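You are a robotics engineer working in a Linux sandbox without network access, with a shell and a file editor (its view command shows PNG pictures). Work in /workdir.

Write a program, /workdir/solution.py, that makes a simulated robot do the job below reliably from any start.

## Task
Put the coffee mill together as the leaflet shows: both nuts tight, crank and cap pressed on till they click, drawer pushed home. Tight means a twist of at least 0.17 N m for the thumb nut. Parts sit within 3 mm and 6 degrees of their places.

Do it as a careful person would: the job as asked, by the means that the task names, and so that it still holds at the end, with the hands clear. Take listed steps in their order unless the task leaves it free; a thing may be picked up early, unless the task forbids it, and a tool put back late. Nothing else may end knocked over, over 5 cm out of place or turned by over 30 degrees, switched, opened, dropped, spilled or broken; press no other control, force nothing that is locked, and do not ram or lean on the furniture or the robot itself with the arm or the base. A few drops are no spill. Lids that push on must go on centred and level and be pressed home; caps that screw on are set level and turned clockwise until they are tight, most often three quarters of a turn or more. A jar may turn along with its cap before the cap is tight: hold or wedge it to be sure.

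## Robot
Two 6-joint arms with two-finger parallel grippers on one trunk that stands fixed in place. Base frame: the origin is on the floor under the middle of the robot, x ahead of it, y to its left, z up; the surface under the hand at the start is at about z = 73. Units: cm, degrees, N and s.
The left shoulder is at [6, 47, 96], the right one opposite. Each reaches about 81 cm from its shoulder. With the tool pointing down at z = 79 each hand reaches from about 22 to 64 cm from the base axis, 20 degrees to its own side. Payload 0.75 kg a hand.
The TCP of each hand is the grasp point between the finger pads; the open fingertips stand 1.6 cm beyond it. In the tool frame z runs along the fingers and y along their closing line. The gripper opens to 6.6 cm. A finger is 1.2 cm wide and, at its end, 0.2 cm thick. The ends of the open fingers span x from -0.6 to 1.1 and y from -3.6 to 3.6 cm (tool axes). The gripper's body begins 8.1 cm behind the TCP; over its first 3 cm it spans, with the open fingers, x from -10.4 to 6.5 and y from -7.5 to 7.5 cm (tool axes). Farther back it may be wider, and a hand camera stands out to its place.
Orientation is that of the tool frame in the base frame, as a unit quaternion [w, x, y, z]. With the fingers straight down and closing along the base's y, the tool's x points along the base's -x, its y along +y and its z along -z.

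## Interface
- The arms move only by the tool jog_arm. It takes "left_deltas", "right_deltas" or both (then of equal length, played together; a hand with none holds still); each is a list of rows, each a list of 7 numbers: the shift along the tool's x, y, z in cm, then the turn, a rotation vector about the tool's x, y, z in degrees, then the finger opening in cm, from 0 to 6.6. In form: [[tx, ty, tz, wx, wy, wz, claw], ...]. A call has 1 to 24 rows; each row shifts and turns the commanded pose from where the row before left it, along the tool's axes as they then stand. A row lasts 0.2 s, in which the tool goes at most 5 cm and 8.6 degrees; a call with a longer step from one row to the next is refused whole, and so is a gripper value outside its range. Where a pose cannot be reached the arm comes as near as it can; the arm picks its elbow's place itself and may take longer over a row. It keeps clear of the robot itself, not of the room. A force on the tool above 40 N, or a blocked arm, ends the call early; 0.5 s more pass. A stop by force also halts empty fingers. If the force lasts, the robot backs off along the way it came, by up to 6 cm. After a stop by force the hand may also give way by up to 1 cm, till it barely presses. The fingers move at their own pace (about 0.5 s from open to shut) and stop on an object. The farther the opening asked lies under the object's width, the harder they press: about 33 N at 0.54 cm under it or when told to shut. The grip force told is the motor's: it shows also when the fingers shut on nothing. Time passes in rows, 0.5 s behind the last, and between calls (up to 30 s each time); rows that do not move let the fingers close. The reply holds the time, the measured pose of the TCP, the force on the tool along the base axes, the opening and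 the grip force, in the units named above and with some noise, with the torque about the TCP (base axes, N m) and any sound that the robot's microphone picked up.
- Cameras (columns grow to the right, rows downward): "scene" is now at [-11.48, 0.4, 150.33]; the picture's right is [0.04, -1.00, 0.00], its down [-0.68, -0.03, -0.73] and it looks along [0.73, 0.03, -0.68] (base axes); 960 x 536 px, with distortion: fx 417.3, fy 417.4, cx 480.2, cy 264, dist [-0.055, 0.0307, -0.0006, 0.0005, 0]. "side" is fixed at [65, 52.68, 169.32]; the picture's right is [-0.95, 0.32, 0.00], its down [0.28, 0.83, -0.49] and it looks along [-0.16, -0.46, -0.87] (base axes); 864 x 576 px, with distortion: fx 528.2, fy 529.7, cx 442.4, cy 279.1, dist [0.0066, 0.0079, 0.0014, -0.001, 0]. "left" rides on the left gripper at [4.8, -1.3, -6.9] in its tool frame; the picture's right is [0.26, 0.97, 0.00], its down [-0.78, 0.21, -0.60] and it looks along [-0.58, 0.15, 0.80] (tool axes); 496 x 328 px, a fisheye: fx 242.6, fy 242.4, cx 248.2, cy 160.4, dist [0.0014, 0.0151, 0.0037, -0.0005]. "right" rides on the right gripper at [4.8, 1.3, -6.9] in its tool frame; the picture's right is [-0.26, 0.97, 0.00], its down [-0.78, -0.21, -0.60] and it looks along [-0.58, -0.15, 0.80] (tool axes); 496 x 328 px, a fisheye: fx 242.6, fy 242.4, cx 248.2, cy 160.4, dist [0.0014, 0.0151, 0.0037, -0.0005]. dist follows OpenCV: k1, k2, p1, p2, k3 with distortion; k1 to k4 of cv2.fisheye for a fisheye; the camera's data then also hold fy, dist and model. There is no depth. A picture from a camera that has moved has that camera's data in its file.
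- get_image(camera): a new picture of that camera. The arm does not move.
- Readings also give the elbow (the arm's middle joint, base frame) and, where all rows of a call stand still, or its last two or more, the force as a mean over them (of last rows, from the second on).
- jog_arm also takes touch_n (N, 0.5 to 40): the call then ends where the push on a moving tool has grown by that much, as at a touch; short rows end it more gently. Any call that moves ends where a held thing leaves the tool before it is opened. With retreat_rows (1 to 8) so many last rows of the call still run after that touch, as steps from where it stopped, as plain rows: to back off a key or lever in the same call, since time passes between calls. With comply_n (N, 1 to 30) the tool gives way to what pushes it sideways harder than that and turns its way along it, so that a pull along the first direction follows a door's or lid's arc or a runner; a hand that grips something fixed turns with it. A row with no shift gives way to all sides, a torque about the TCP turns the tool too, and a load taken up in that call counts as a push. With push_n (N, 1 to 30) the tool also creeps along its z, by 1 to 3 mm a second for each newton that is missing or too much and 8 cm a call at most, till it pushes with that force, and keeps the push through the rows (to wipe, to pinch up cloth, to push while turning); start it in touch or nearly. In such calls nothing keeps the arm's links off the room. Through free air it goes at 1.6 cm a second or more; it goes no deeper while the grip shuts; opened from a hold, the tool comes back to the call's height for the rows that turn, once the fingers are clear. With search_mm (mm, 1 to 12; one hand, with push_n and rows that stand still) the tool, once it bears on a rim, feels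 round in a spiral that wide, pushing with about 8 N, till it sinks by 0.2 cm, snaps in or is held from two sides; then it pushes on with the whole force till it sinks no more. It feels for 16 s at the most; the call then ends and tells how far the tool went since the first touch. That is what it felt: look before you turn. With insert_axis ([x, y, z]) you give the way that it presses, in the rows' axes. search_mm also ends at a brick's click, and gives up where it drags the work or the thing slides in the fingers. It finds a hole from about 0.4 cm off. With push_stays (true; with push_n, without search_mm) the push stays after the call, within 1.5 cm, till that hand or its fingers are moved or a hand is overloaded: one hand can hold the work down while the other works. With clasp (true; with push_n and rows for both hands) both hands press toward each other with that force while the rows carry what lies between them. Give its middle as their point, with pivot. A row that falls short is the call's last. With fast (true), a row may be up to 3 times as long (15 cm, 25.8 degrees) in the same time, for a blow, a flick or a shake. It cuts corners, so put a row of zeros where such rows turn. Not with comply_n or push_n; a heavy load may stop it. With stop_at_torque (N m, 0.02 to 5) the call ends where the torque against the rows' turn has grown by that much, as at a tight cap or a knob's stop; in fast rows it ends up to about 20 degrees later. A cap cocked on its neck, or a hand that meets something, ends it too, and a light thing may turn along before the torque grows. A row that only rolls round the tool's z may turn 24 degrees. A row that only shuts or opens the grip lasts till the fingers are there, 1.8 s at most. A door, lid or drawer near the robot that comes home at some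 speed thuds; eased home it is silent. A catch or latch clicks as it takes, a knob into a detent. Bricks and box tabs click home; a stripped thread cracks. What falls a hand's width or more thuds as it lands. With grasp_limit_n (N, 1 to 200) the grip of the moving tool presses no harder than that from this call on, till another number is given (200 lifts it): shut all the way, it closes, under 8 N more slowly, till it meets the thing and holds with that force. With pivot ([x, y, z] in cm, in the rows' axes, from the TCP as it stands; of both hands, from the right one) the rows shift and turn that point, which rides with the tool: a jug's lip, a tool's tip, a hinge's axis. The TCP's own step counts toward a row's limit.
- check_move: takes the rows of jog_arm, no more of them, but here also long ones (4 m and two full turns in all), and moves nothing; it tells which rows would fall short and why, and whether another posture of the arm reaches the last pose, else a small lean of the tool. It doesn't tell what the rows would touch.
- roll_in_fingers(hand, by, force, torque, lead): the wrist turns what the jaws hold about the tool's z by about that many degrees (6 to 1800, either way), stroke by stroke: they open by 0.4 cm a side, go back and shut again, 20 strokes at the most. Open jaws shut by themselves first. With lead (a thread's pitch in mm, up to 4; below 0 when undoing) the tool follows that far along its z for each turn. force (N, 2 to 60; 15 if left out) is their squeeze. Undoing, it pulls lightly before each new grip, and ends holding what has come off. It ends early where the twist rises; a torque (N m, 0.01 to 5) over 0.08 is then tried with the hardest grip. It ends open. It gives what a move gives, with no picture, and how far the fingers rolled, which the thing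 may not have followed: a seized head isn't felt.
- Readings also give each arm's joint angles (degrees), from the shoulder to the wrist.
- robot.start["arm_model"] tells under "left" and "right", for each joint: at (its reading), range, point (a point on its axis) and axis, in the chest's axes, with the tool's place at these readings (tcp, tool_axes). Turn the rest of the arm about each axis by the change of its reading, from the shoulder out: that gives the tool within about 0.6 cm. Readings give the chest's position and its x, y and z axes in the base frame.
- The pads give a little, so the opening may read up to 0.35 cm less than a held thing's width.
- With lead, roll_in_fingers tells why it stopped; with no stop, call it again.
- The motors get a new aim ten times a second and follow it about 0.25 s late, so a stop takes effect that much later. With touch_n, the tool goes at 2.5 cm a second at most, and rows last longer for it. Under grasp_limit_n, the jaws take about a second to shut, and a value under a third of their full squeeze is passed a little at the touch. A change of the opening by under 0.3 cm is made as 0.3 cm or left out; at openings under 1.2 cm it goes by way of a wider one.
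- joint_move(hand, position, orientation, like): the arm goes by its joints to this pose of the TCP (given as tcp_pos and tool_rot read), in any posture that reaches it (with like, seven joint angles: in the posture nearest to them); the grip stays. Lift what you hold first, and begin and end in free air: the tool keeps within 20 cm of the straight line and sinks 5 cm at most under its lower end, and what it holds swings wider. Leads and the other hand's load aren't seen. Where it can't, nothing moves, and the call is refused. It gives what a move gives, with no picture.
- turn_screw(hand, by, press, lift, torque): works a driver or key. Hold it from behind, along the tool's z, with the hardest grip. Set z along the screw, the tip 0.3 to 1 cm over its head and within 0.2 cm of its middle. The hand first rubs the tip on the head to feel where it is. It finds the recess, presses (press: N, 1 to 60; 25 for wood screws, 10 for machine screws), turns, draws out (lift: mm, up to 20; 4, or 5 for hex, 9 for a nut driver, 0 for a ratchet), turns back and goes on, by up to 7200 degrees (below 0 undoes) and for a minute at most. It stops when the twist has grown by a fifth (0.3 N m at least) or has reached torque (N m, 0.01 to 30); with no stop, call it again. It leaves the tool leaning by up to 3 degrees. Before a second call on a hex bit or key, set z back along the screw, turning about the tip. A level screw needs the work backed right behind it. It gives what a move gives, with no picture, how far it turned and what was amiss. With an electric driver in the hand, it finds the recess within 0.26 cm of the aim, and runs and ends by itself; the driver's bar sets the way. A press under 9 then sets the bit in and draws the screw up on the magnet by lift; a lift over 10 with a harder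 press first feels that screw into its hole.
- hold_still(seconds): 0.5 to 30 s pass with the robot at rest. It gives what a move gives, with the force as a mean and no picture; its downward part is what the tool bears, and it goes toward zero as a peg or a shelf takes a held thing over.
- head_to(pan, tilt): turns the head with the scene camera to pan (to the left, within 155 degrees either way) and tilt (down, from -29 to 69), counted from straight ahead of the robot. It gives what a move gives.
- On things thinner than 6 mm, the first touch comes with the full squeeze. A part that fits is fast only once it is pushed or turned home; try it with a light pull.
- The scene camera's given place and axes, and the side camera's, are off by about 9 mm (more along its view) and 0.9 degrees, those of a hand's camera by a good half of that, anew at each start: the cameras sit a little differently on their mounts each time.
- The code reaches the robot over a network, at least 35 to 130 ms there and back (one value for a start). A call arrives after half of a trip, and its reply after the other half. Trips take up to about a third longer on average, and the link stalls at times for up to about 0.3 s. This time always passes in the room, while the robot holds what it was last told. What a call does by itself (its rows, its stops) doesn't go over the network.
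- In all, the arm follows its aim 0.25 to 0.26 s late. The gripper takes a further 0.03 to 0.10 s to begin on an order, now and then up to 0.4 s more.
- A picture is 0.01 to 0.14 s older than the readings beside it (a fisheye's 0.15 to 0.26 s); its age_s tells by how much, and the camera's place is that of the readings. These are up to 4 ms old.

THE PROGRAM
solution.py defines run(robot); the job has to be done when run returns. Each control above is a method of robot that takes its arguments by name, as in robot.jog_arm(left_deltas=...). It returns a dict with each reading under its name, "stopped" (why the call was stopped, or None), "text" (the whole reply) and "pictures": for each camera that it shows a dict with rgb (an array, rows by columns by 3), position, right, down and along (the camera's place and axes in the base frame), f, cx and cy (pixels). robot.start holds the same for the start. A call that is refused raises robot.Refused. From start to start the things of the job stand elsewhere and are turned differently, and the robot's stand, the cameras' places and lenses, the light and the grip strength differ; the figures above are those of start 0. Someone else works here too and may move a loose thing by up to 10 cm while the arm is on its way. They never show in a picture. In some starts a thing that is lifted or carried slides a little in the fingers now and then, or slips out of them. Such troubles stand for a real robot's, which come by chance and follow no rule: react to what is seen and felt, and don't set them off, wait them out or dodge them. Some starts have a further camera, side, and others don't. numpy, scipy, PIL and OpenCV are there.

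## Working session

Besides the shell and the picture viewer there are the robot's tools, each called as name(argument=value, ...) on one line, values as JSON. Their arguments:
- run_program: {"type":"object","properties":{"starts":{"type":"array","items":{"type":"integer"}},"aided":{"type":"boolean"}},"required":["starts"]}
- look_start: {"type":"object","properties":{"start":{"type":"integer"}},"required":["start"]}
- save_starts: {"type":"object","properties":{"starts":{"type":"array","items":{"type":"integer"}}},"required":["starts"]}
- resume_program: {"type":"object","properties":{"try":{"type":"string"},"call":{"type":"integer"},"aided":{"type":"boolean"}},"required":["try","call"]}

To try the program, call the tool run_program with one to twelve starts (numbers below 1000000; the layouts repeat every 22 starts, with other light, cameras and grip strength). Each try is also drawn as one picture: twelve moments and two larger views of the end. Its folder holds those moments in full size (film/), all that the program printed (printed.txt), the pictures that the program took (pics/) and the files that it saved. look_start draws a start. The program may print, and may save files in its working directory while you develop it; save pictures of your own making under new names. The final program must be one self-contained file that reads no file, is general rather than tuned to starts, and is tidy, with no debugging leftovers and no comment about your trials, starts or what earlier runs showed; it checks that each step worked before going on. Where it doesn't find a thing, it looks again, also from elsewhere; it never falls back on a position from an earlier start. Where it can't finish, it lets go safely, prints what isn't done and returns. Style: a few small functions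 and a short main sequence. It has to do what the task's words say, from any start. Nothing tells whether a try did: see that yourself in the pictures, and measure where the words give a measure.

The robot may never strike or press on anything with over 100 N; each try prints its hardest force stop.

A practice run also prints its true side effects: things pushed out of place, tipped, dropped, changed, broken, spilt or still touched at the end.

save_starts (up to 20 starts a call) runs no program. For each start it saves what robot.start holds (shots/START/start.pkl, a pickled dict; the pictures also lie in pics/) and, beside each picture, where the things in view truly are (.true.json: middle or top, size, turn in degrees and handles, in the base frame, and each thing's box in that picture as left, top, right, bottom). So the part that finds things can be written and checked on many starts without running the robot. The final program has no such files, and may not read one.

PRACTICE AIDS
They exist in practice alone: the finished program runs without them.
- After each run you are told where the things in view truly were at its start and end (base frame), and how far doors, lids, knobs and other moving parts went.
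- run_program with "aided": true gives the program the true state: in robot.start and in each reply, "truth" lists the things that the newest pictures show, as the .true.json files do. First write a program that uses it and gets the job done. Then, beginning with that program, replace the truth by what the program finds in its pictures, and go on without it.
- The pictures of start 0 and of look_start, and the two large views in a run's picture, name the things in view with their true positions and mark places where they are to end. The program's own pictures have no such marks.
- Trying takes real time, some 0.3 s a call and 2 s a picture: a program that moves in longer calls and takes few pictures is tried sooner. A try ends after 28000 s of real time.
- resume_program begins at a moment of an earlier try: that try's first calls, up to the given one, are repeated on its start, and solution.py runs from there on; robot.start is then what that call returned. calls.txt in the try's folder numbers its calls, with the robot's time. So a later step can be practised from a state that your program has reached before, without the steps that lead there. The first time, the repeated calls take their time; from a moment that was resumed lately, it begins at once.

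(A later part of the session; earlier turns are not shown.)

```bash
cd /workdir/src; cat d_arm.py e_plan.py
```

```text
# ---------------------------------------------------------------- the arms

UPPER_ARM, FOREARM, WRIST_TO_TOOL, ELBOW_OFFSET = 30.58, 30.0, 19.98, 11.25
JOINT_RANGE = np.array([[-120, -80, 30, -165, 12, -168], [120, 68.5, 160, 165, 120, 168]])
WIDE_OPEN = 6.6
TOOL = shift([0.41, 0, -0.12])                    # the fingers' own frame in that of the readings


class Trouble(Exception):
    """Something that stops the present step."""


def forward(shoulder, q):
    waist, lift, elbow, twist, pitch, roll = np.moveaxis(q, -1, 0)
    return (shift(shoulder) @ spin(Z, waist) @ spin(Y, lift + ELBOW_OFFSET) @ shift(UPPER_ARM * Z) @ spin(Y, elbow - ELBOW_OFFSET)
            @ shift(FOREARM * Z) @ spin(Z, twist) @ spin(Y, pitch) @ spin(Z, roll) @ shift(WRIST_TO_TOOL * Z))


def inverse(shoulder, T):
    """The joints for a tool pose; out of reach, the elbow comes out straight."""
    wrist = place(T) - WRIST_TO_TOOL * axis_z(T) - shoulder
    span = np.minimum(norm(wrist, axis=-1), UPPER_ARM + FOREARM - 1e-6)
    elbow = np.degrees(np.arccos(np.clip((span ** 2 - UPPER_ARM ** 2 - FOREARM ** 2) / (2 * UPPER_ARM * FOREARM), -1, 1)))
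    lift = angle_between(wrist, Z) - np.degrees(np.arcsin(FOREARM * np.sin(np.radians(elbow)) / span))
    M = spin(Y, -lift - elbow) @ spin(Z, -bearing(wrist)) @ T
    return np.stack([bearing(wrist), lift - ELBOW_OFFSET, elbow + ELBOW_OFFSET, bearing(axis_z(M)),
                     angle_between(axis_z(M), Z), bearing(M[..., 2, :2] * [-1, 1])], -1)


def lag(q):
    """How far the joints' aims must lead them: the mean, and what friction adds in the way that they move."""
    reach = norm(place(forward(np.zeros(3), q))[:2]) / 60
    return np.array([0, 0.41 - 1.56 * reach, -0.5, 0, -0.1, 0]), np.array([0.11, 0.13 + 0.75 * reach, 0.4, 0.17, 0.14, 0.13])


def strain(q):
    """A cost that grows toward the ends of the joints' useful range and is infinite beyond them."""
    margin = np.minimum(q - JOINT_RANGE[0], JOINT_RANGE[1] - q)
    return np.where(margin.min(-1) > 0, np.exp(-np.abs(margin) / [5, 5, 9, 10, 8, 10]).sum(-1), np.inf)


def finger_section(z):
    """The ends in x and in y of a finger's cross-section."""
    back = (FINGERTIP - z) / 5.3
    return (-0.5 - 1.89 * back, 0.48 + 1.05 * back), (0.52 * back, 0.16 + 2.35 * back)


def finger_shape(side, ends):
    return Shape(Hull("black", [(x, side * y, z) for z in ends for x, y in itertools.product(*finger_section(z))]))


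def hand_balls():
    """Balls that fill the hand: x, y, z, radius, and the share of the finger opening that adds to y."""
    balls = [(x, 1.6, z, 1.15) for x in (-1.9, -0.3, 1.3) for z in (-5.2, -7)]
    for z in (1.5, 1.15, 0.7, 0.1, -0.7, -1.6, -2.6, -3.7):
        (left, right), (inner, outer) = finger_section(z)
        r = (outer - inner) / 2
        balls += [(x, inner + r, z, r) for x in np.linspace(left + r, right - r, 3)]
    balls = [(x, side * y, z, r, side / 2) for x, y, z, r in balls for side in (1, -1)]
    balls += [(x, y, -9.7, 1.9, 0) for x in (-1.9, 1.1) for y in (-6, -3, 0, 3, 6)]
    balls += [(x, y, z, 1.9, 0) for x in (-6.3, -9.2) for y in (-1.1, 1.1) for z in (-10.1, -12.7)]
    balls += [(x, y, z, r, 0) for x, z, r in ((4.9, -7.5, 1.3), (3.8, -10, 1.7)) for y in (-1.5, 1.5)]
    return np.array(balls + [(-0.4, 0, z, 3.7, 0) for z in (-13, -17, -21)])


BALLS = hand_balls()
FINGERS = {side: (finger_shape(side, (FINGERTIP, -3.7)), Shape(block("black", (-2.7, 2.1), (0.55 * side, 2.65 * side), (-8.1, -3.7))))
           for side in (1, -1)}
PALM = Shape(block("black", (-3.4, 2.6), (-7.5, 7.5), (-11, -8)), block("black", (-10.8, 2.6), (-2.8, 2.8), (-24, -8.5)))


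class Arm:
    """One arm. `hand` is where its fingers truly are: the readings, corrected by `bias` and `tool`.

    `claim` lists joints that it is about to pass, so that the other arm keeps out of the way.
    """

    def __init__(self, robot, side):
        self.robot, self.side = robot, side
        self.shoulder = np.array([6.0, 47 if side == "left" else -47, 96])
        self.bias, self.tool, self.doubt = np.zeros(6), TOOL, (1.2, 3)
        self.claw, self.load, self.claim = WIDE_OPEN, None, []
        self.read(robot.start)
        self.sent = forward(self.shoulder, self.q + lag(self.q)[0])
        self.given_mount = inv(self.told) @ camera_pose(robot.start["pictures"][side])
        self.mount = inv(self.tool) @ self.given_mount

    def pose_at(self, q):
        return forward(self.shoulder, q + self.bias) @ self.tool

    def joints_for(self, hand):
        return inverse(self.shoulder, hand @ inv(self.tool)) - self.bias

    def read(self, reply):
        told = shift(reply[self.side + "_tcp_pos"])
        told[:3, :3] = Rotation.from_quat(np.roll(reply[self.side + "_tool_rot"], -1)).as_matrix()
        self.reply, self.gap, self.force = reply, reply[self.side + "_finger_gap"], np.array(reply[self.side + "_ft_force"])
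        self.note(told)

    def note(self, told):
        self.told, self.q = told, inverse(self.shoulder, told)
        self.hand = Body(None, self.pose_at(self.q), self.doubt)
        self.fingers = [Body(FINGERS[side][k], shift(side * self.gap / 2 * Y), parent=self.hand) for k in (0, 1) for side in (1, -1)]
        if self.load:
            self.load.parent = self.hand

    def position(self):
        return place(self.hand.anchor)

    def corrected(self, pose):
        """A pose from the last fit, as the arm's readings will show it."""
        return self.hand.anchor @ inv(self.hand.pose) @ pose

    def balls(self, q, gap):
        """Centres of the balls that fill hand and forearm at these joints, and their radii."""
        hand = self.pose_at(q)
        centres = carry(hand, BALLS[:, :3] + np.multiply.outer(np.multiply.outer(gap, BALLS[:, 4]), Y))
        elbow = self.shoulder + UPPER_ARM * axis_z(spin(Z, q[..., 0]) @ spin(Y, q[..., 1] + ELBOW_OFFSET))
        forearm = np.linspace(elbow, centres[..., -1, :], 5, endpoint=False, axis=-2)
        return np.concatenate([centres, forearm], -2), np.r_[BALLS[:, 3], [3.7] * 5]

    def play(self, poses, **options):
        """Sends the tool's aim through these poses. Returns why it was stopped, if it was."""
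        rows = []
        for goal in poses:
            start, whole = self.sent, difference(goal, self.sent)
            count = int(max(norm(whole[:3]) / 4.8, norm(whole[3:]) / 8.3)) + 1
            for k in range(1, count + 1):
                step = inv(self.sent) @ nudge(start, whole * k / count)
                row = np.r_[place(step), turn_of(step)].round(2)
                self.sent = self.sent @ shift(row[:3]) @ turn(row[3:])
                rows.append([*row.tolist(), float(self.claw)])
        for first in range(0, len(rows), 24):
            self.read(self.robot.jog_arm(**{self.side + "_deltas": rows[first:first + 24]}, **options))
            if self.reply["stopped"] or "push_n" in options:
                self.sent = self.told
            if self.reply["stopped"]:
                break
        return self.reply["stopped"]

    def lead(self):
        return inverse(self.shoulder, self.sent) - self.q

    def grip(self, claw, **options):
        self.claw = min(claw, WIDE_OPEN)
        return self.play([self.sent] * 2, **options)

    def relax(self):
        """Takes back any push, so that the arm just bears itself where it is."""
        self.play([forward(self.shoulder, self.q + lag(self.q)[0])] * 2)

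    def push(self, direction, force, rows=5, **options):
        """Presses along direction, from where the hand is."""
        return self.play([self.sent] * rows, push_n=force, insert_axis=(direction @ self.sent[:3, :3]).tolist(), **options)

    def follow(self, path, pace=3.5, claw=None, **options):
        """Sets the claw, then moves by these joints at `pace` cm a row, leading each by its sag and play.

        Only options may stop it.
        """
        poses, q, lead = [], self.q, self.lead()
        if claw is not None:
            self.claw, poses = claw, [self.sent]
        for goal in path:
            moves, (sag, play) = np.tanh((goal - q) / 0.3), lag(goal)
            before, lead = lead, sag + play * moves + np.clip(lead - sag, -play, play) * (1 - np.abs(moves))
            count = int(norm((goal - q) * [1.1, 1.1, 0.8, 0.45, 0.45, 0.45]) / pace) + 1
            steps = np.linspace(q, goal, count + 1)[int(np.abs(lead - before).max() < 0.2):]
            poses += list(forward(self.shoulder, steps + lead))
            q = goal
        stopped = self.play(poses + poses[-1:], **options)
        if stopped and not options:
            raise Trouble(f"the {self.side} arm was stopped: {stopped}")
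        if not options:
            self.sent = forward(self.shoulder, self.q + 0.8 * self.lead() + 0.2 * lead)
        return stopped

    def move_straight(self, goal, pace=1.5):
        whole = difference(goal, self.hand.anchor)
        count = int(max(norm(whole[:3]) / 2.5, norm(whole[3:]) / 8)) + 1
        self.follow(self.joints_for(nudge(self.hand.anchor, np.outer(np.arange(1, count + 1) / count, whole))), pace)

    def withdraw(self, step):
        self.move_straight(shift(step) @ self.hand.anchor)

    def twitch(self, step, tip, way):
        """Makes a small step of the tip, as far as it can with joints that need not first cross their play."""
        weight = np.diag([1, 1, 1, 0.1, 0.1, 0.1])
        weight[:3, :3] -= 0.5 * np.outer(way, way)
        slope = weight @ difference(self.pose_at(self.q + np.eye(6)) @ tip, self.hand.anchor @ tip).T
        lead, moves, (sag, play) = self.lead(), np.linalg.solve(slope, weight @ step), lag(self.q)
        ahead = np.clip(play - np.sign(moves) * (lead - sag), 0, 2 * play)
        free = np.abs(moves) > [0, 0.2 * ahead[1] * (moves[1] < 0), 0.15 + 0.2 * ahead[2], 0, 0, 0]
        moves[~free], moves[free] = 0, np.linalg.lstsq(slope[:, free], weight @ step, rcond=0.01)[0]
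        lead += moves + 0.7 * np.tanh(moves / 0.1) * np.clip(play - np.sign(moves) * (lead - sag), 0, 2 * play)
        return self.play([forward(self.shoulder, self.q + lead)])

    def ease(self, goal, tip=np.eye(4), way=Z, tolerance=0.1, pace=0.3, give=0.7):
        """Brings the tip, a frame on the hand, to goal against `way`, steering by the readings in short steps.

        Returns False where it is held up so that its aim gets `give` cm ahead of it.
        """
        ahead, error = 0.0, difference(goal, self.hand.anchor @ tip)
        for _ in range(12 + int(2 * norm(error[:3]) / pace)):
            left = -error[:3] @ way
            aside = error[:3] + left * way
            if left < 0.08 and (norm(aside) < tolerance or left < -0.12):
                break
            advance = np.clip(0.6 * left, 0.08, pace) if left > 0.08 + 1.5 * max(0, norm(aside) - tolerance) else 0
            stopped = self.twitch(np.r_[0.7 * aside - advance * way, 0.5 * error[3:]], tip, way)
            error = difference(goal, self.hand.anchor @ tip)
            ahead = max(0.0, ahead + advance - max(0.0, left + error[:3] @ way))
            if stopped or ahead > give:
                return False
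        return True

    def press(self, tip, way, limit, steps=24):
        """Presses the tip against `way`, harder step by step, and keeps it from straying. Returns whether it clicked."""
        goal = self.hand.anchor @ tip
        for _ in range(steps):
            error = difference(goal, self.hand.anchor @ tip)
            stopped = self.twitch(np.r_[error[:3] - (error[:3] @ way + 0.3) * way, error[3:]], tip, way)
            clicked = "snap" in self.reply["text"] or "click" in self.reply["text"]
            if clicked or stopped or self.force @ way > limit:
                break
        self.relax()
        return clicked


# ---------------------------------------------------------------- the bench: what stands where, and how to get round it

ROOM = Shape(block("", (-30, 19.5), (-62, 62), (0, 84)),          # the robot's own stand
             block("", (0, 120), (-90, -60), (0, 200)),           # the wall on the right
             block("", (56, 120), (-90, 90), (124, 200)))         # the cupboard overhead
SURROUNDS = Shape(block("", (-60, 60), (-90, 90), (-20, TABLE)),  # in the board's frame: the table and the leaflet
                  Hull("", [(x, y, z) for y in (-8, 52) for x, z in ((14, TABLE), (24, 26), (40, 26), (40, TABLE))]))
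GRADE = np.r_[np.clip(0.15 + 0.1 * (FINGERTIP - BALLS[:, 2]), 0, 1.3), [1.5] * 5]    # room wanted round each ball


class Part(Body):
    """A part of the mill; once it is built in, it has a `seat` and rides on the box."""

    def __init__(self, kind, pose):
        super().__init__(kind.shape, pose)
        self.kind, self.seat, self.views = kind, None, []

    def centre(self):
        return carry(self.world(), self.shape.middle)


def distances(points, bodies, limit=7.0):
    """How far each point is from the nearest body, up to limit."""
    flat = points.reshape(-1, 3)
    found = np.full(len(flat), limit)
    for body in bodies:
        for solid in body.shape.solids:
            T = body.world() @ solid.at
            corners = carry(T, solid.corners)
            low, high = corners.min(0) - limit, corners.max(0) + limit
            near = np.flatnonzero((flat[:, 1] > low[1]) & (flat[:, 1] < high[1]) & (flat[:, 2] < high[2]))
            near = near[(flat[near, 0] > low[0]) & (flat[near, 0] < high[0])]
            if len(near):
                found[near] = np.minimum(found[near], solid.distance(carry(inv(T), flat[near])))
    return found.reshape(points.shape[:-1])


class Bench:
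    def __init__(self, robot):
        self.robot, self.parts, self.random = robot, [], np.random.default_rng(0)
        self.arms = [Arm(robot, side) for side in ("left", "right")]
        self.board = Body(BOARD, shift([55, 0, 74.5]))
        self.mill = Body(BOX, np.eye(4), parent=self.board)
        self.furniture = [Body(ROOM, np.eye(4)), Body(SURROUNDS, np.eye(4), parent=self.board)]

    def other(self, arm):
        return self.arms[1 - self.arms.index(arm)]

    def things(self, but=None):
        return [self.mill, self.board] + [part for part in self.parts if part is not but]

    def seated(self):
        return [part for part in self.parts if part.seat is not None]

    def snap(self, arm):
        """A view from the arm's camera."""
        picture = self.robot.get_image(camera=arm.side)["pictures"][arm.side]
        arm.note(camera_pose(picture) @ inv(arm.given_mount))
        other = self.other(arm)
        screens = self.things() + arm.fingers + other.fingers + [Body(PALM, other.hand.pose)]
        return View(picture, Body(None, arm.mount, parent=arm.hand), screens)

    def apart(self, arm, points):
        """How far points are from the other arm, where it is and where it is about to go."""
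        other = self.other(arm)
        balls = [other.balls(q, other.gap + 1) for q in (other.q, *other.claim)]
        return np.min([(cdist(points.reshape(-1, 3), centres) - radii).min(1) for centres, radii in balls], 0).reshape(points.shape[:-1])

    def room(self, arm, q):
        """The least free room round the arm and its load at each of these joints."""
        centres, radii = arm.balls(q, arm.gap)
        if arm.load:
            skin = carry(arm.load.pose, arm.load.shape.edges(99 * Z + X, 2.0)[0])
            centres, radii = np.concatenate([centres, carry(arm.pose_at(q), skin)], -2), np.r_[radii, np.zeros(len(skin))]
        free = np.minimum(distances(centres, self.things(but=arm.load) + self.furniture), self.apart(arm, centres) - 1.5)
        return (free - radii).min(-1)

    def travel(self, arm, goal):
        """Takes the arm to these joints by the safest of several ways: straight, or over the top at some height."""
        def raised(q, height):
            lifts = q + np.outer(np.arange(40), [0, -1.5, 0.6, 0, 0, 0])
            return lifts[np.argmax(place(arm.pose_at(lifts))[:, 2] > height)]

        def risk(path):
            legs = [(a, b, np.abs(b - a) @ [1, 1, 1, 0.3, 0.3, 0.2]) for a, b in zip([arm.q] + path, path)]
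            q = np.concatenate([np.linspace(a, b, int(length / 2.5) + 2)[1:] for a, b, length in legs])
            room = self.room(arm, q)
            return np.exp(-room / 0.6).sum() + 0.003 * len(q), room.min()

        paths = [[goal]] + [[raised(arm.q, height), raised(goal, height), goal] for height in range(84, 113, 7)]
        (_, room), path = min(((risk(path), path) for path in paths), key=lambda option: option[0])
        if room < min(0, self.room(arm, arm.q[None])[0] - 0.1):
            raise Trouble(f"no free way for the {arm.side} arm")
        for q in path:
            if np.abs(q - arm.q).max() > 0.5 and not (q is not goal and np.array_equal(q, goal)):
                arm.follow([q], 3.0 if arm.load else 4.0)

    def park(self, arm):
        self.travel(arm, arm.joints_for(shift([33, 0.85 * arm.shoulder[1], 104]) @ aim(0, 0)))

    def viewpoint(self, arm, target, azimuth, elevation, distance):
        """Joints from which the arm's camera sees target from about that direction and distance, or None."""
        count, draw = 5000, self.random.uniform
        turns = aim(bearing(target - arm.shoulder) + draw(-90, 90, count), draw(0, 65, count), draw(-170, 170, count))
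        rays = turns[:, :3, :3] @ arm.mount[:3, :3] @ unit(np.array([0, -0.17, 1]))
        spans = distance + self.random.exponential(3, count)
        eyes = target - spans[:, None] * rays
        q = arm.joints_for(shift(eyes) @ turns @ shift(-place(arm.mount)))
        cost = angle_between(rays, axis_z(aim(azimuth, 90 - elevation))) + 2.5 * spans + 10 * strain(q) + 0.02 * np.abs(q - arm.q).sum(1)
        best = [i for i in np.argsort(cost)[:1500] if cost[i] < np.inf]
        screens = [b for b in self.things() if b.shape.distance(carry(inv(b.world()), target[None]))[0] > 0.6]
        for first in range(0, len(best), 25):
            some = best[first:first + 25]
            sight = distances(np.linspace(eyes[some], target, 24)[:-2], screens).min(0)
            free = np.flatnonzero((self.room(arm, q[some]) > 1.8) & (sight > 0.2))
            if len(free):
                return q[some[free[0]]]
        return None

    def look(self, arm, target, azimuth, elevation, distance):
        q = self.viewpoint(arm, target, azimuth, elevation, distance)
        if q is None:
            return None
        self.travel(arm, q)
        return self.snap(arm)

    def hand_costs(self, arm, hands, gaps, shifts, bodies, least=0.0):
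        """What it costs to bring the hand, open by gaps, to each of these poses from each of the shifts away."""
        cost = np.where(axis_z(hands)[:, 2] < -0.3, 0.0, np.inf)
        gaps, tight = np.broadcast_to(gaps, cost.shape), np.full(len(cost), np.inf)
        for away in shifts:
            live = np.flatnonzero(cost < np.inf)
            q = arm.joints_for(shift(away) @ hands[live]) if len(live) else np.zeros((0, 6))
            cost[live] += strain(q) / len(shifts)
            live, q = live[cost[live] < np.inf], q[cost[live] < np.inf]
            if not len(live):
                break
            centres, radii = arm.balls(q, gaps[live])
            tight[live] = np.minimum(tight[live], ((distances(centres, bodies, 5.5) - radii) / GRADE).min(1))
            cost[tight < least] = np.inf
        return cost + 3 * np.exp(-1.5 * np.maximum(tight, -1)) + 15 * np.maximum(0.3 - tight, 0)

    def grasp_costs(self, arm, part, pose, shifts, allowed):
        """For each allowed grasp of the part at pose: its lowest cost over the part's turns, and that hand pose."""
        kind = part.kind
        hands = pose @ kind.turns[:, None] @ kind.grasps
        cost = np.full(hands.shape[:2], np.inf)
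        cost[:, allowed] = self.hand_costs(
            arm, hands[:, allowed].reshape(-1, 4, 4), np.tile(opening(kind.widths[allowed]), len(hands)), shifts,
            self.things(but=part) + self.furniture + [Body(kind.shape, pose)]).reshape(len(hands), -1)
        return cost.min(0) + 0.15 / kind.depths, hands[cost.argmin(0), np.arange(len(kind.grasps))]

    def free_spot(self, part):
        """The roomiest place on the table that both hands reach."""
        spots = np.array([(x, y, place(self.board.pose)[2] + TABLE) for x in (30, 31.5, 33) for y in np.arange(-14, 15, 2)])
        room = distances(spots + 2 * Z, [p for p in self.parts if p is not part], 13.0)
        return spots[np.argmax(room - 0.12 * np.abs(spots[:, 1]) - 0.2 * np.abs(spots[:, 0] - 31))]

    def stopovers(self, part):
        """Poses in which the part may be set down to be taken anew."""
        kind, spot, yaws = part.kind, self.free_spot(part), np.arange(0, 360, 30)
        turns = list(spin(Z, yaws[:1] if len(kind.turns) > 2 else yaws))
        if axis_z(part.world())[2] < 0.5:
            turns += [spin(Z, yaw) @ rest for rest in kind.rests if abs(rest[2, 2]) < 0.5 for yaw in yaws]
        return [resting(kind, turned, spot) for turned in turns]

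    def plan(self, part, seat):
        """The first move of the cheapest chain that takes the part to its seat: arm, grasp, hand pose, next pose."""
        kind, every = part.kind, np.ones(len(part.kind.grasps), bool)
        lifts = np.outer([0, 1.2, 3.5], Z)
        taken = [self.grasp_costs(arm, part, part.world(), lifts, every) for arm in self.arms]
        nodes = [np.array([cost for cost, _ in taken]),
                 np.array([self.grasp_costs(arm, part, seat, seating_shifts(kind), kind.seating)[0] for arm in self.arms])]
        poses = [part.world(), seat]
        if (nodes[0] + nodes[1]).min() > STOPOVER_COST + 1.5:
            poses += self.stopovers(part)
            nodes += [np.array([self.grasp_costs(arm, part, pose, lifts[::2], every)[0] for arm in self.arms]) for pose in poses[2:]]
        moves = np.array([[(a + b).min() + STOPOVER_COST for b in nodes] for a in nodes])
        total = moves[0] + shortest_path(moves, directed=False, indices=1)
        step = 1 + np.argmin(total[1:])
        if total[step] == np.inf:
            raise Trouble(f"no way to take the {kind.name}")
        side, grasp = np.unravel_index(np.argmin(nodes[0] + nodes[step]), nodes[0].shape)
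        return self.arms[side], grasp, taken[side][1][grasp], poses[step]


STOPOVER_COST = 1.5


def opening(width):
    return np.minimum(width + 1.4, WIDE_OPEN)


def seating_shifts(kind):
    top = kind.gates[0] + 2
    return np.outer(np.linspace(0, top, int(top / 2.5) + 2), kind.way)


def resting(kind, turned, spot):
    """The pose of a part that is turned so and lies with its middle over spot."""
    corners = carry(turned, kind.shape.corners)
    return shift(spot - np.r_[carry(turned, kind.shape.middle)[:2], corners[:, 2].min()]) @ turned
```

```bash
cd /workdir/src; cat f_calib.py g_job.py
```

```text
# ---------------------------------------------------------------- finding the mill and calibrating against it


def best_fit(sightings, body, poses, reaches):
    """Fits from each of these poses of body and keeps the best; returns its support."""
    results = []
    for body.pose in poses:
        results.append((fit(sightings, reaches), body.pose))
    body.pose = max(results, key=lambda result: result[0])[1]
    return fit(sightings, (3, 2, 2))


def register(view, mover, bodies, reach):
    """Corrects mover, which is or carries the view's camera, so that the bodies fit the picture."""
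    start, eye, guesses = mover.pose, inv(mover.world()) @ view.camera.world(), []
    for roll in np.linspace(-1, 1, 5) * reach / 7:
        mover.pose = start @ eye @ spin(Z, roll) @ inv(eye)
        (right, down), score = slide(view, bodies, reach)
        guesses.append((score, mover.pose @ eye @ turn(np.degrees([down, -right, 0]) / view.f) @ inv(eye)))
    guesses.sort(key=lambda guess: -guess[0])
    return best_fit([(view, body) for body in bodies], mover, [pose for _, pose in guesses[:3]], (10, 8, 6, 6, 4, 4))


def recentre(view, body, reach):
    """Shifts a body across the line of sight to where the picture shows it, at most `reach` pixels away."""
    pixels, _ = slide(view, [body], reach)
    middle = carry(body.world(), body.shape.middle)
    slope = (view.project(middle + 0.1 * np.eye(3)) - view.project(middle)).T / 0.1
    return shift(np.linalg.pinv(slope) @ pixels) @ body.pose


def scene_view(bench, pan=0, tilt=48):
    bench.robot.head_to(pan=pan, tilt=tilt)
    picture = bench.robot.get_image(camera="scene")["pictures"]["scene"]
    return View(picture, Body(None, camera_pose(picture), (0.9, 0.9)), [bench.mill, bench.board])


def find_board(bench):
    """Finds the board, with the box on it, in the head camera's picture."""
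    for pan, tilt in ((0, 48), (12, 40), (-12, 55)):
        view, board, guesses = scene_view(bench, pan, tilt), bench.board, []
        height = place(board.pose)[2]
        for x, y in itertools.product((48, 56, 64), range(-24, 25, 8)):
            board.pose = shift([x, y, height])
            pixels, score = slide(view, [bench.mill, board], 22)
            guesses.append((score, shift(view.point_at(view.project(place(board.pose)) + pixels, height))))
        guesses.sort(key=lambda guess: -guess[0])
        view.camera.loosen(None)
        board.loosen((30, 30, 1, 0.5, 0.5, 4))
        support = best_fit([(view, bench.mill), (view, board)], board, [pose for _, pose in guesses[:4]], (8, 6, 4, 3))
        board.pose = shift([*view.point_at(view.project(place(board.pose)), height)]) @ spin(Z, bearing(board.pose[:, 0]))
        board.loosen(None)
        if support > 0.35:
            return
    raise Trouble("the mill's box was not found")


def calibrate_camera(bench, arm):
    """Finds where the hand's camera sits from how it sees the fingers."""
    camera, sightings = Body(None, arm.mount, (0.7, 0.4)), []
    for claw in (2.0, 5.5):
        arm.grip(claw)
        picture = bench.snap(arm).picture
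        fingers = [Body(finger.shape, finger.pose) for finger in arm.fingers]
        view = View(picture, camera, fingers)
        sightings += [(view, finger) for finger in fingers[:2]]
    starts = shift(list(itertools.product((-0.7, 0, 0.7), repeat=3))) @ arm.mount
    best_fit(sightings, camera, starts, (18, 14, 10, 6, 4, 3))
    arm.mount = camera.pose


def adjust_arms(bench, sights, board):
    """Finds the joint offsets, tool offsets and place of the board that explain the sights best."""
    spreads = np.r_[([1.5] * 6 + [0.3] * 3 + [1.2] * 3) * 2, 2, 2, 0.4, 0.05, 0.05, 1.5]

    def residuals(x):
        step = x * spreads
        for arm, own in zip(bench.arms, step[:24].reshape(2, 12)):
            arm.bias, arm.tool = own[:6], nudge(TOOL, own[6:])
        bench.board.pose = nudge(board, step[24:])
        misses = [weight @ difference(bench.board.pose @ seen, arm.pose_at(q)) for arm, q, seen, weight in sights]
        return np.concatenate([x] + [miss / (1 + miss @ miss / 12) ** 0.25 for miss in misses])

    residuals(least_squares(residuals, np.zeros(len(spreads)), ftol=1e-3).x)
    for arm in bench.arms:
        arm.note(arm.told)


def calibrate_arms(bench):
    """Each hand looks at the mill from several sides; the joints' readings are then corrected to agree with that."""
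    board, sights = bench.board.pose, []
    bench.furniture.append(Body(Shape(block("", (-24, 18), (-48, 48), (TABLE, 11))), np.eye(4), parent=bench.board))
    for arm in bench.arms:
        side = np.sign(arm.shoulder[1])
        for point, azimuth, elevation, distance in CALIBRATION_VIEWS:
            view = bench.look(arm, carry(bench.board.pose, np.multiply(point, [1, side, 1])), -side * azimuth, elevation, distance)
            known = sum(sight[0] is arm for sight in sights)
            if view and register(view, arm.hand, bench.things(), 45 if known < 2 else 20) > 0.4:
                weight = np.linalg.cholesky(inv(arm.hand.spread + np.diag(np.repeat([0.05, 0.15], 3) ** 2))).T
                sights.append((arm, arm.q, inv(bench.board.pose) @ arm.hand.pose, weight))
                adjust_arms(bench, sights, board)
        if sum(sight[0] is arm for sight in sights) < 4:
            raise Trouble(f"the {arm.side} camera did not make out the mill")
        arm.doubt = (0.12, 0.3)
        bench.park(arm)
    bench.furniture.pop()


CALIBRATION_VIEWS = [((-2, 0, 5), 30, 45, 28), ((-3, 0, 7), 45, 65, 18), ((-3, 0, 7), 10, 35, 20), ((0, 0, 7), 75, 40, 18),
                     ((-3, 0, 7), 45, 25, 18), ((-6, 0, 3), 0, 55, 26), ((0, 14, 2), 60, 55, 30), ((-3, 22, 0), 20, 60, 32)]


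# ---------------------------------------------------------------- handling one part


def is_holding(arm, width):
    return -0.55 < arm.gap - width < 0.35


def pick(bench, arm, part, grasp, hand):
    """Takes the part with this grasp and lifts it."""
    held, width = inv(part.world()) @ hand, part.kind.widths[grasp]
    arm.grip(opening(width))
    back = -3.5 * axis_z(hand) + 1.5 * Z
    bench.travel(arm, arm.joints_for(shift(back + 1.5 * Z) @ hand))
    views = list(part.views)
    for away, reach in ((back, 20), (1.1 * Z, 10)):
        arm.move_straight(shift(away) @ arm.corrected(part.world() @ held))
        views.append(bench.snap(arm))
        poses = [part.pose, recentre(views[-1], part, reach)]
        if best_fit([(views[-1], part.loosen((0.3, 2)))], part, poses, (6, 4, 3, 2)) < 0.3:
            raise Trouble(f"the {part.kind.name} is not where it was")
        arm.hand.pose, part.pose = part.anchor @ inv(part.pose) @ arm.hand.pose, part.anchor
        fit([(view, part.loosen((1, 2))) for view in views], (3, 2, 2))
    hand = arm.corrected(part.world() @ held)
    if not arm.ease(hand, tolerance=0.15, give=0.5):
        arm.relax()
    if norm(place(hand) - arm.position()) < 0.5:
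        arm.grip(0)
    if not is_holding(arm, width):
        arm.grip(opening(width))
        arm.withdraw(4 * Z)
        raise Trouble(f"the fingers missed the {part.kind.name}")
    part.pose, part.parent, arm.load, arm.width = inv(arm.hand.pose) @ part.world(), arm.hand, part, width
    pinch = carry(part.pose @ held, np.zeros(3))
    part.pose = shift(-pinch[1] * Y) @ part.pose
    arm.withdraw(4 * Z)
    part.held_support = 0.55
    study_load(bench, arm)


def study_load(bench, arm):
    """Checks that the load is still in the fingers and sees how it sits there, even if it has slid."""
    part = arm.load
    if not is_holding(arm, arm.width):
        raise Trouble(f"the {part.kind.name} slipped out of the fingers")
    view, was = bench.snap(arm), part.pose
    support = fit([(view, part.loosen((0.2, 0.1, 0.2, 1.5, 3, 1.5)))], (6, 4, 3, 2))
    seen, pivot = part.pose, shift(Z)
    if support < 0.8 * part.held_support:
        slid = [shift([x, 0, z]) @ pivot @ spin(Y, a) @ inv(pivot) @ was
                for x, z, a in itertools.product((-0.7, 0, 0.7), (-0.4, 0.3, 1), (-12, 0, 12))]
        if best_fit([(view, part.loosen((1, 0.1, 1, 2, 15, 2)))], part, slid, (12, 8, 6, 4)) < support + 0.05:
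            part.pose = seen
    part.held_support = max(support, part.support)
    return view


def release(arm, away):
    part = arm.load
    part.pose, part.parent, arm.load = part.world(), None, None
    part.loosen(None)
    arm.relax()
    arm.grip(opening(arm.width))
    arm.withdraw(away)


def hand_for(bench, arm, pose, shifts):
    """The best hand pose that puts the load at pose, or at one that is as good."""
    part = arm.load
    hands = pose @ part.kind.turns @ inv(part.pose)
    costs = bench.hand_costs(arm, hands, opening(arm.width), shifts, bench.things(but=part) + bench.furniture, -0.3)
    if costs.min() == np.inf:
        raise Trouble(f"the {part.kind.name} sits badly in the fingers")
    return hands[costs.argmin()]


def set_down(bench, arm, pose):
    hand = hand_for(bench, arm, pose, [0.4 * Z, 3 * Z])
    bench.travel(arm, arm.joints_for(shift(4 * Z) @ hand))
    arm.move_straight(shift(Z) @ hand)
    arm.ease(shift(-0.5 * Z) @ hand, tolerance=0.1, pace=0.25, give=0.3)
    release(arm, 4 * Z)


def fetch(bench, kind, seat):
    """Gets a part of this kind into a hand that can seat it, by way of the table if need be."""
    for _ in range(5):
        part = locate(bench, kind)
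        goal = bench.mill.world() @ seat
        arm, grasp, hand, pose = bench.plan(part, goal)
        make_way(bench, arm)
        pick(bench, arm, part, grasp, hand)
        if pose is goal:
            return arm
        set_down(bench, arm, pose)
    raise Trouble(f"the {kind.name} would not come to lie right")


def make_way(bench, arm):
    bench.park(bench.other(arm))


# ---------------------------------------------------------------- putting a part in its place


def watch(bench, arm, point, goal):
    """Posts the other hand, clear of the load's way to goal, so that its camera sees point past this hand's fingers."""
    other, ahead = bench.other(arm), np.cross(arm.hand.pose[:3, 1], Z)
    ahead, toward = bearing(ahead * np.sign(ahead @ axis_z(arm.hand.pose))), bearing(point - other.shoulder)
    sight = (toward, 45) if arm.load.kind is DRAWER else (min((ahead + 110, ahead - 110), key=lambda a: abs(wrap(a - toward))), 15)
    arm.claim = arm.joints_for(shift(np.outer([0.3, 0.6, 1], place(goal) - place(arm.load.world()))) @ arm.hand.anchor)
    other.grip(WIDE_OPEN)
    q = bench.viewpoint(other, point, *sight, 14)
    arm.claim = []
    if q is None:
        bench.park(other)
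    else:
        bench.travel(other, q)


def track(bench, views, *bodies):
    """Fits the box, which may have slid, the parts on it, which have some play, and these bodies to the views."""
    bench.mill.loosen((0.2, 0.2, 0.01, 0.01, 0.01, 1))
    for part in bench.seated():
        part.loosen((0.04, 0.04, 0.02, 1, 1, 1) if part.kind is SPINDLE else (0.06, 0.06, 0.02, 0.3, 0.3, 1)).anchor = part.seat
    fit(itertools.product(views, [bench.mill, *bench.seated(), *bodies]), (6, 4, 4, 3, 2, 2))
    for body in (bench.mill, *bench.seated()):
        body.loosen(None)


def measure(bench, arm, seat, gate=0.0):
    """Sees from both hands how the load stands to its seat.

    Returns the seat by the arm's readings, lined up with the spindle as it leans at the gate, and the distance left.
    """
    part = arm.load
    views = [study_load(bench, arm), bench.snap(bench.other(arm))]
    track(bench, views, part.loosen((0.15, 0.05, 0.15, 1, 2, 1)))
    left = (place(inv(bench.mill.world()) @ part.world()) - place(seat)) @ part.kind.way
    if gate and place(seat)[2] + gate > 12:
        seat = shift(carry(bench.seated()[0].pose, (place(seat)[2] + gate - BOX_TOP) * Z) * [1, 1, 0]) @ seat
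    return arm.corrected(bench.mill.world() @ seat), left


def pass_gate(bench, arm, seat, gate):
    """Lines the load up before a narrow place and takes it through, feeling for the way where it catches.

    A load that goes in level is brought in from a little above.
    """
    part, way = arm.load, bench.mill.world()[:3, :3] @ arm.load.kind.way
    level = part.kind is DRAWER
    hover, near, through = [shift((gate + ahead) * way + level * rise * Z) for ahead, rise in ((1.2, 0.7), (0.35, 0.3), (-0.5, -0.1))]
    goal = bench.mill.world() @ seat
    watch(bench, arm, place(goal) + gate * way, shift(max(gate - 3.2, 0) * way) @ goal)
    for attempt in range(5):
        if attempt or norm(place(hover @ goal) - place(part.world())) > 1.5:
            arm.move_straight(hover @ goal @ inv(part.pose))
        arm.ease(near @ measure(bench, arm, seat, gate)[0], part.pose, way, 0.07)
        aside = shift(level * (0, 0.15, -0.15, 0.3, -0.3)[attempt] * np.cross(way, Z))
        free = arm.ease(aside @ through @ measure(bench, arm, seat, gate)[0], part.pose, way, 0.06, 0.2)
        goal, left = measure(bench, arm, seat, gate)
        if left > gate - 0.3 and not (free or level):
            arm.push(-way, 6, 3, search_mm=4)
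            arm.relax()
            goal, left = measure(bench, arm, seat, gate)
        if left < gate - 0.25:
            return
    raise Trouble(f"the {part.kind.name} would not go on")


def insert(bench, arm, seat):
    """Takes the load through its gates and on to its seat. Returns that seat, turned as the part is."""
    part, kind = arm.load, arm.load.kind
    way = bench.mill.world()[:3, :3] @ kind.way
    hand = hand_for(bench, arm, bench.mill.world() @ seat, seating_shifts(kind))
    seat = inv(bench.mill.world()) @ hand @ part.pose
    bench.travel(arm, arm.joints_for(shift((kind.gates[0] + 3) * way + (kind is DRAWER) * Z) @ hand))
    for gate in kind.gates:
        pass_gate(bench, arm, seat, gate)
    goal, left = measure(bench, arm, seat)
    end = 4.5 if kind is DRAWER else 0
    for _ in range(8):
        arm.ease(shift(max(left - 3, end - 0.3) * way) @ goal, part.pose, way, 0.15, give=0.6)
        goal, left = measure(bench, arm, seat)
        if left < end + 0.6:
            return seat
    raise Trouble(f"the {kind.name} stuck on its way to its place")


def press_home(bench, arm, seat):
    """Presses the crank or the cap on until it clicks."""
    part = arm.load
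    for _ in range(3):
        if arm.press(part.pose, Z, 36):
            return
        arm.ease(measure(bench, arm, seat)[0], part.pose, give=0.3)
    raise Trouble(f"the {part.kind.name} did not click")


def push_home(bench, arm, seat):
    """Opens the fingers a little and pushes the drawer by its front, so that it finds its own level, against its stop."""
    part, way = arm.load, bench.mill.world()[:3, :3] @ DRAWER.way
    left, slack = measure(bench, arm, seat)[1], 1.2
    bench.park(bench.other(arm))
    let_go(arm, 0.8)
    part.parent = bench.mill
    for _ in range(4):
        arm.ease(shift(-(left + slack + 0.4) * way) @ arm.hand.anchor, way=way, tolerance=0.2, give=0.6)
        view, part.pose = bench.snap(arm), seat
        track(bench, [view])
        poses = shift(np.outer(np.arange(0, left + 0.4, 0.4), DRAWER.way)) @ seat
        best_fit([(view, part.loosen((3, 0.1, 0.1, 0.3, 0.5, 0.5)))], part, poses, (6, 4, 3))
        left, slack = (place(part.pose) - place(seat)) @ DRAWER.way, 0
        log('  pushed', left, part.support, true_local(DRAWER.name), Spy.truth['mill box'][0]['centre'], difference(bench.mill.pose, np.eye(4))[[0, 1, 5]]); shot('push', [view], [bench.mill, part], place(part.world()) + 9 * way)
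        if left < 0.2:
            return
    raise Trouble("the drawer would not go home")


def leave(bench, arm, seat):
    """Lets go of the load and makes sure that it then sits in its place."""
    part = arm.load
    release(arm, 4 * bench.mill.world()[:3, :3] @ part.kind.way)
    part.pose, part.parent = seat, bench.mill
    track(bench, [bench.snap(hand) for hand in bench.arms], part.loosen((0.2, 2)))
    miss = difference(part.pose, seat)
    log('  left', part.kind.name, miss, 'sup %.2f' % part.support, part.points, true_local(part.kind.name))
    if part.support < 0.25 or norm(miss[:3]) > 0.45 or norm(miss[3:5]) > 6:
        raise Trouble(f"the {part.kind.name} does not sit in its place")
    return part.loosen(None)


# ---------------------------------------------------------------- screwing a nut down


def swing(bench, arm, nut, seat):
    """The best clockwise run of grasps round the nut, in the frame of its seat, and its merit."""
    angles = np.arange(360, 0, -SWING_STEP)
    grasps = shift(1.15 * Z) @ spin(Y, 180 + np.r_[-60:-23:2, 24:61:2]) @ shift((0.5 - FINGERTIP) * Z)
    grasps = spin(Z, angles) @ grasps[:, None]
    bodies = bench.things(but=nut) + bench.furniture
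    costs = bench.hand_costs(arm, bench.mill.world() @ seat @ grasps.reshape(-1, 4, 4), NUT_OPENING, [0 * Z, 0.8 * Z], bodies)
    costs = np.tile(costs.reshape(len(grasps), -1), 2)
    merits = np.array([[count / (1 + (np.max(costs[:, first:first + count + 1], axis=1) / 2) ** 3)
                        for first in range(len(angles))] for count in range(17)])
    count, first, lean = np.unravel_index(merits.argmax(), merits.shape)
    return np.roll(grasps[lean], -first, 0)[:count + 1], merits.max()


def hold_down(bench, arm):
    """Presses the box onto the board with the shut fingers."""
    count, draw = 3000, bench.random.uniform
    spots = np.c_[draw(-4.9, 4.9, (count, 2)), np.full(count, BOX_TOP + 0.5)]
    spots = carry(bench.mill.world(), spots)
    turns = aim(bearing(spots - arm.shoulder) + draw(-50, 50, count), draw(15, 60, count), draw(-180, 180, count))
    hands = shift(spots) @ turns @ shift(-FINGERTIP * Z)
    costs = bench.hand_costs(arm, hands, 0, [0 * Z, 4 * Z], bench.things() + bench.furniture)
    costs[distances(spots, bench.seated()) < 1.3] = np.inf
    for i in np.flatnonzero(costs < np.inf):
        centres, radii = arm.balls(arm.joints_for(hands[i]), 0)
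        costs[i] += 3 * np.exp(0.5 - (bench.apart(arm, centres) - radii).min() / 2)
    log('hold cost', costs.min())
    if costs.min() > 9:
        raise Trouble("there is no room to hold the box")
    hand = hands[costs.argmin()]
    arm.grip(0)
    bench.travel(arm, arm.joints_for(shift(4 * Z) @ hand))
    arm.move_straight(shift(0.5 * Z) @ hand)
    arm.ease(shift(-Z) @ hand, give=0.5)
    arm.push(-Z, 20, push_stays=True)


def screw_down(bench, nut, seat):
    """Turns the nut stroke by stroke, while the other hand holds the box, until the twist shows that it is tight."""
    arm, (grasps, _) = max(((arm, swing(bench, arm, nut, seat)) for arm in bench.arms), key=lambda option: option[1][1])
    holder, hands = bench.other(arm), bench.mill.world() @ seat @ grasps
    arm.grip(NUT_OPENING)
    bench.park(arm)
    bench.park(holder)
    arm.claim = arm.joints_for(hands[::2])
    hold_down(bench, holder)
    arm.claim = []
    bench.travel(arm, arm.joints_for(shift(4 * Z) @ hands[0]))
    arm.move_straight(shift(1.5 * Z) @ hands[0])
    twists, tight = [], False
    while not tight and len(twists) * SWING_STEP * (len(grasps) - 1) < 10 * 360:
        if len(twists) % 5 == 0:
            track(bench, [bench.snap(arm)], nut.loosen((0.02, 0.02, 0.15, 0.1, 0.1, 0.1)))
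            height = np.clip((place(nut.pose) - place(seat))[2], 0, THREAD)
            hands = arm.corrected(bench.mill.world() @ shift(height * Z) @ seat) @ grasps
        if norm(place(hands[0]) - arm.position()) > 0.25:
            arm.ease(hands[0], tolerance=0.15)
        arm.follow(arm.joints_for(hands[1:]), 20, claw=0)
        twists.append(arm.reply[arm.side + "_torque"][2])
        arm.follow(arm.joints_for(hands[-2::-1]), 20, claw=NUT_OPENING)
        tight = height < 0.4 and np.sum(np.array(twists[-5:]) - np.percentile(twists, 30) > TIGHT) >= 3
    for hand in (arm, holder):
        hand.withdraw(4 * Z)
    if not tight:
        raise Trouble("the thumb nut did not come tight")


NUT_OPENING, SWING_STEP, TIGHT = 3.4, 8, 0.2


def build_in(bench, kind, seat):
    """Fetches a part of this kind, puts it in its place and makes it fast."""
    arm = fetch(bench, kind, seat)
    seat = insert(bench, arm, seat)
    if kind in (CRANK, CAP):
        press_home(bench, arm, seat)
    if kind is DRAWER:
        push_home(bench, arm, seat)
    part = leave(bench, arm, seat)
    if kind is NUT:
        seat = shift(place(seat) - THREAD * Z)
        part.pose = shift(THREAD * Z) @ seat
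        screw_down(bench, part, seat)
    part.seat = seat
```

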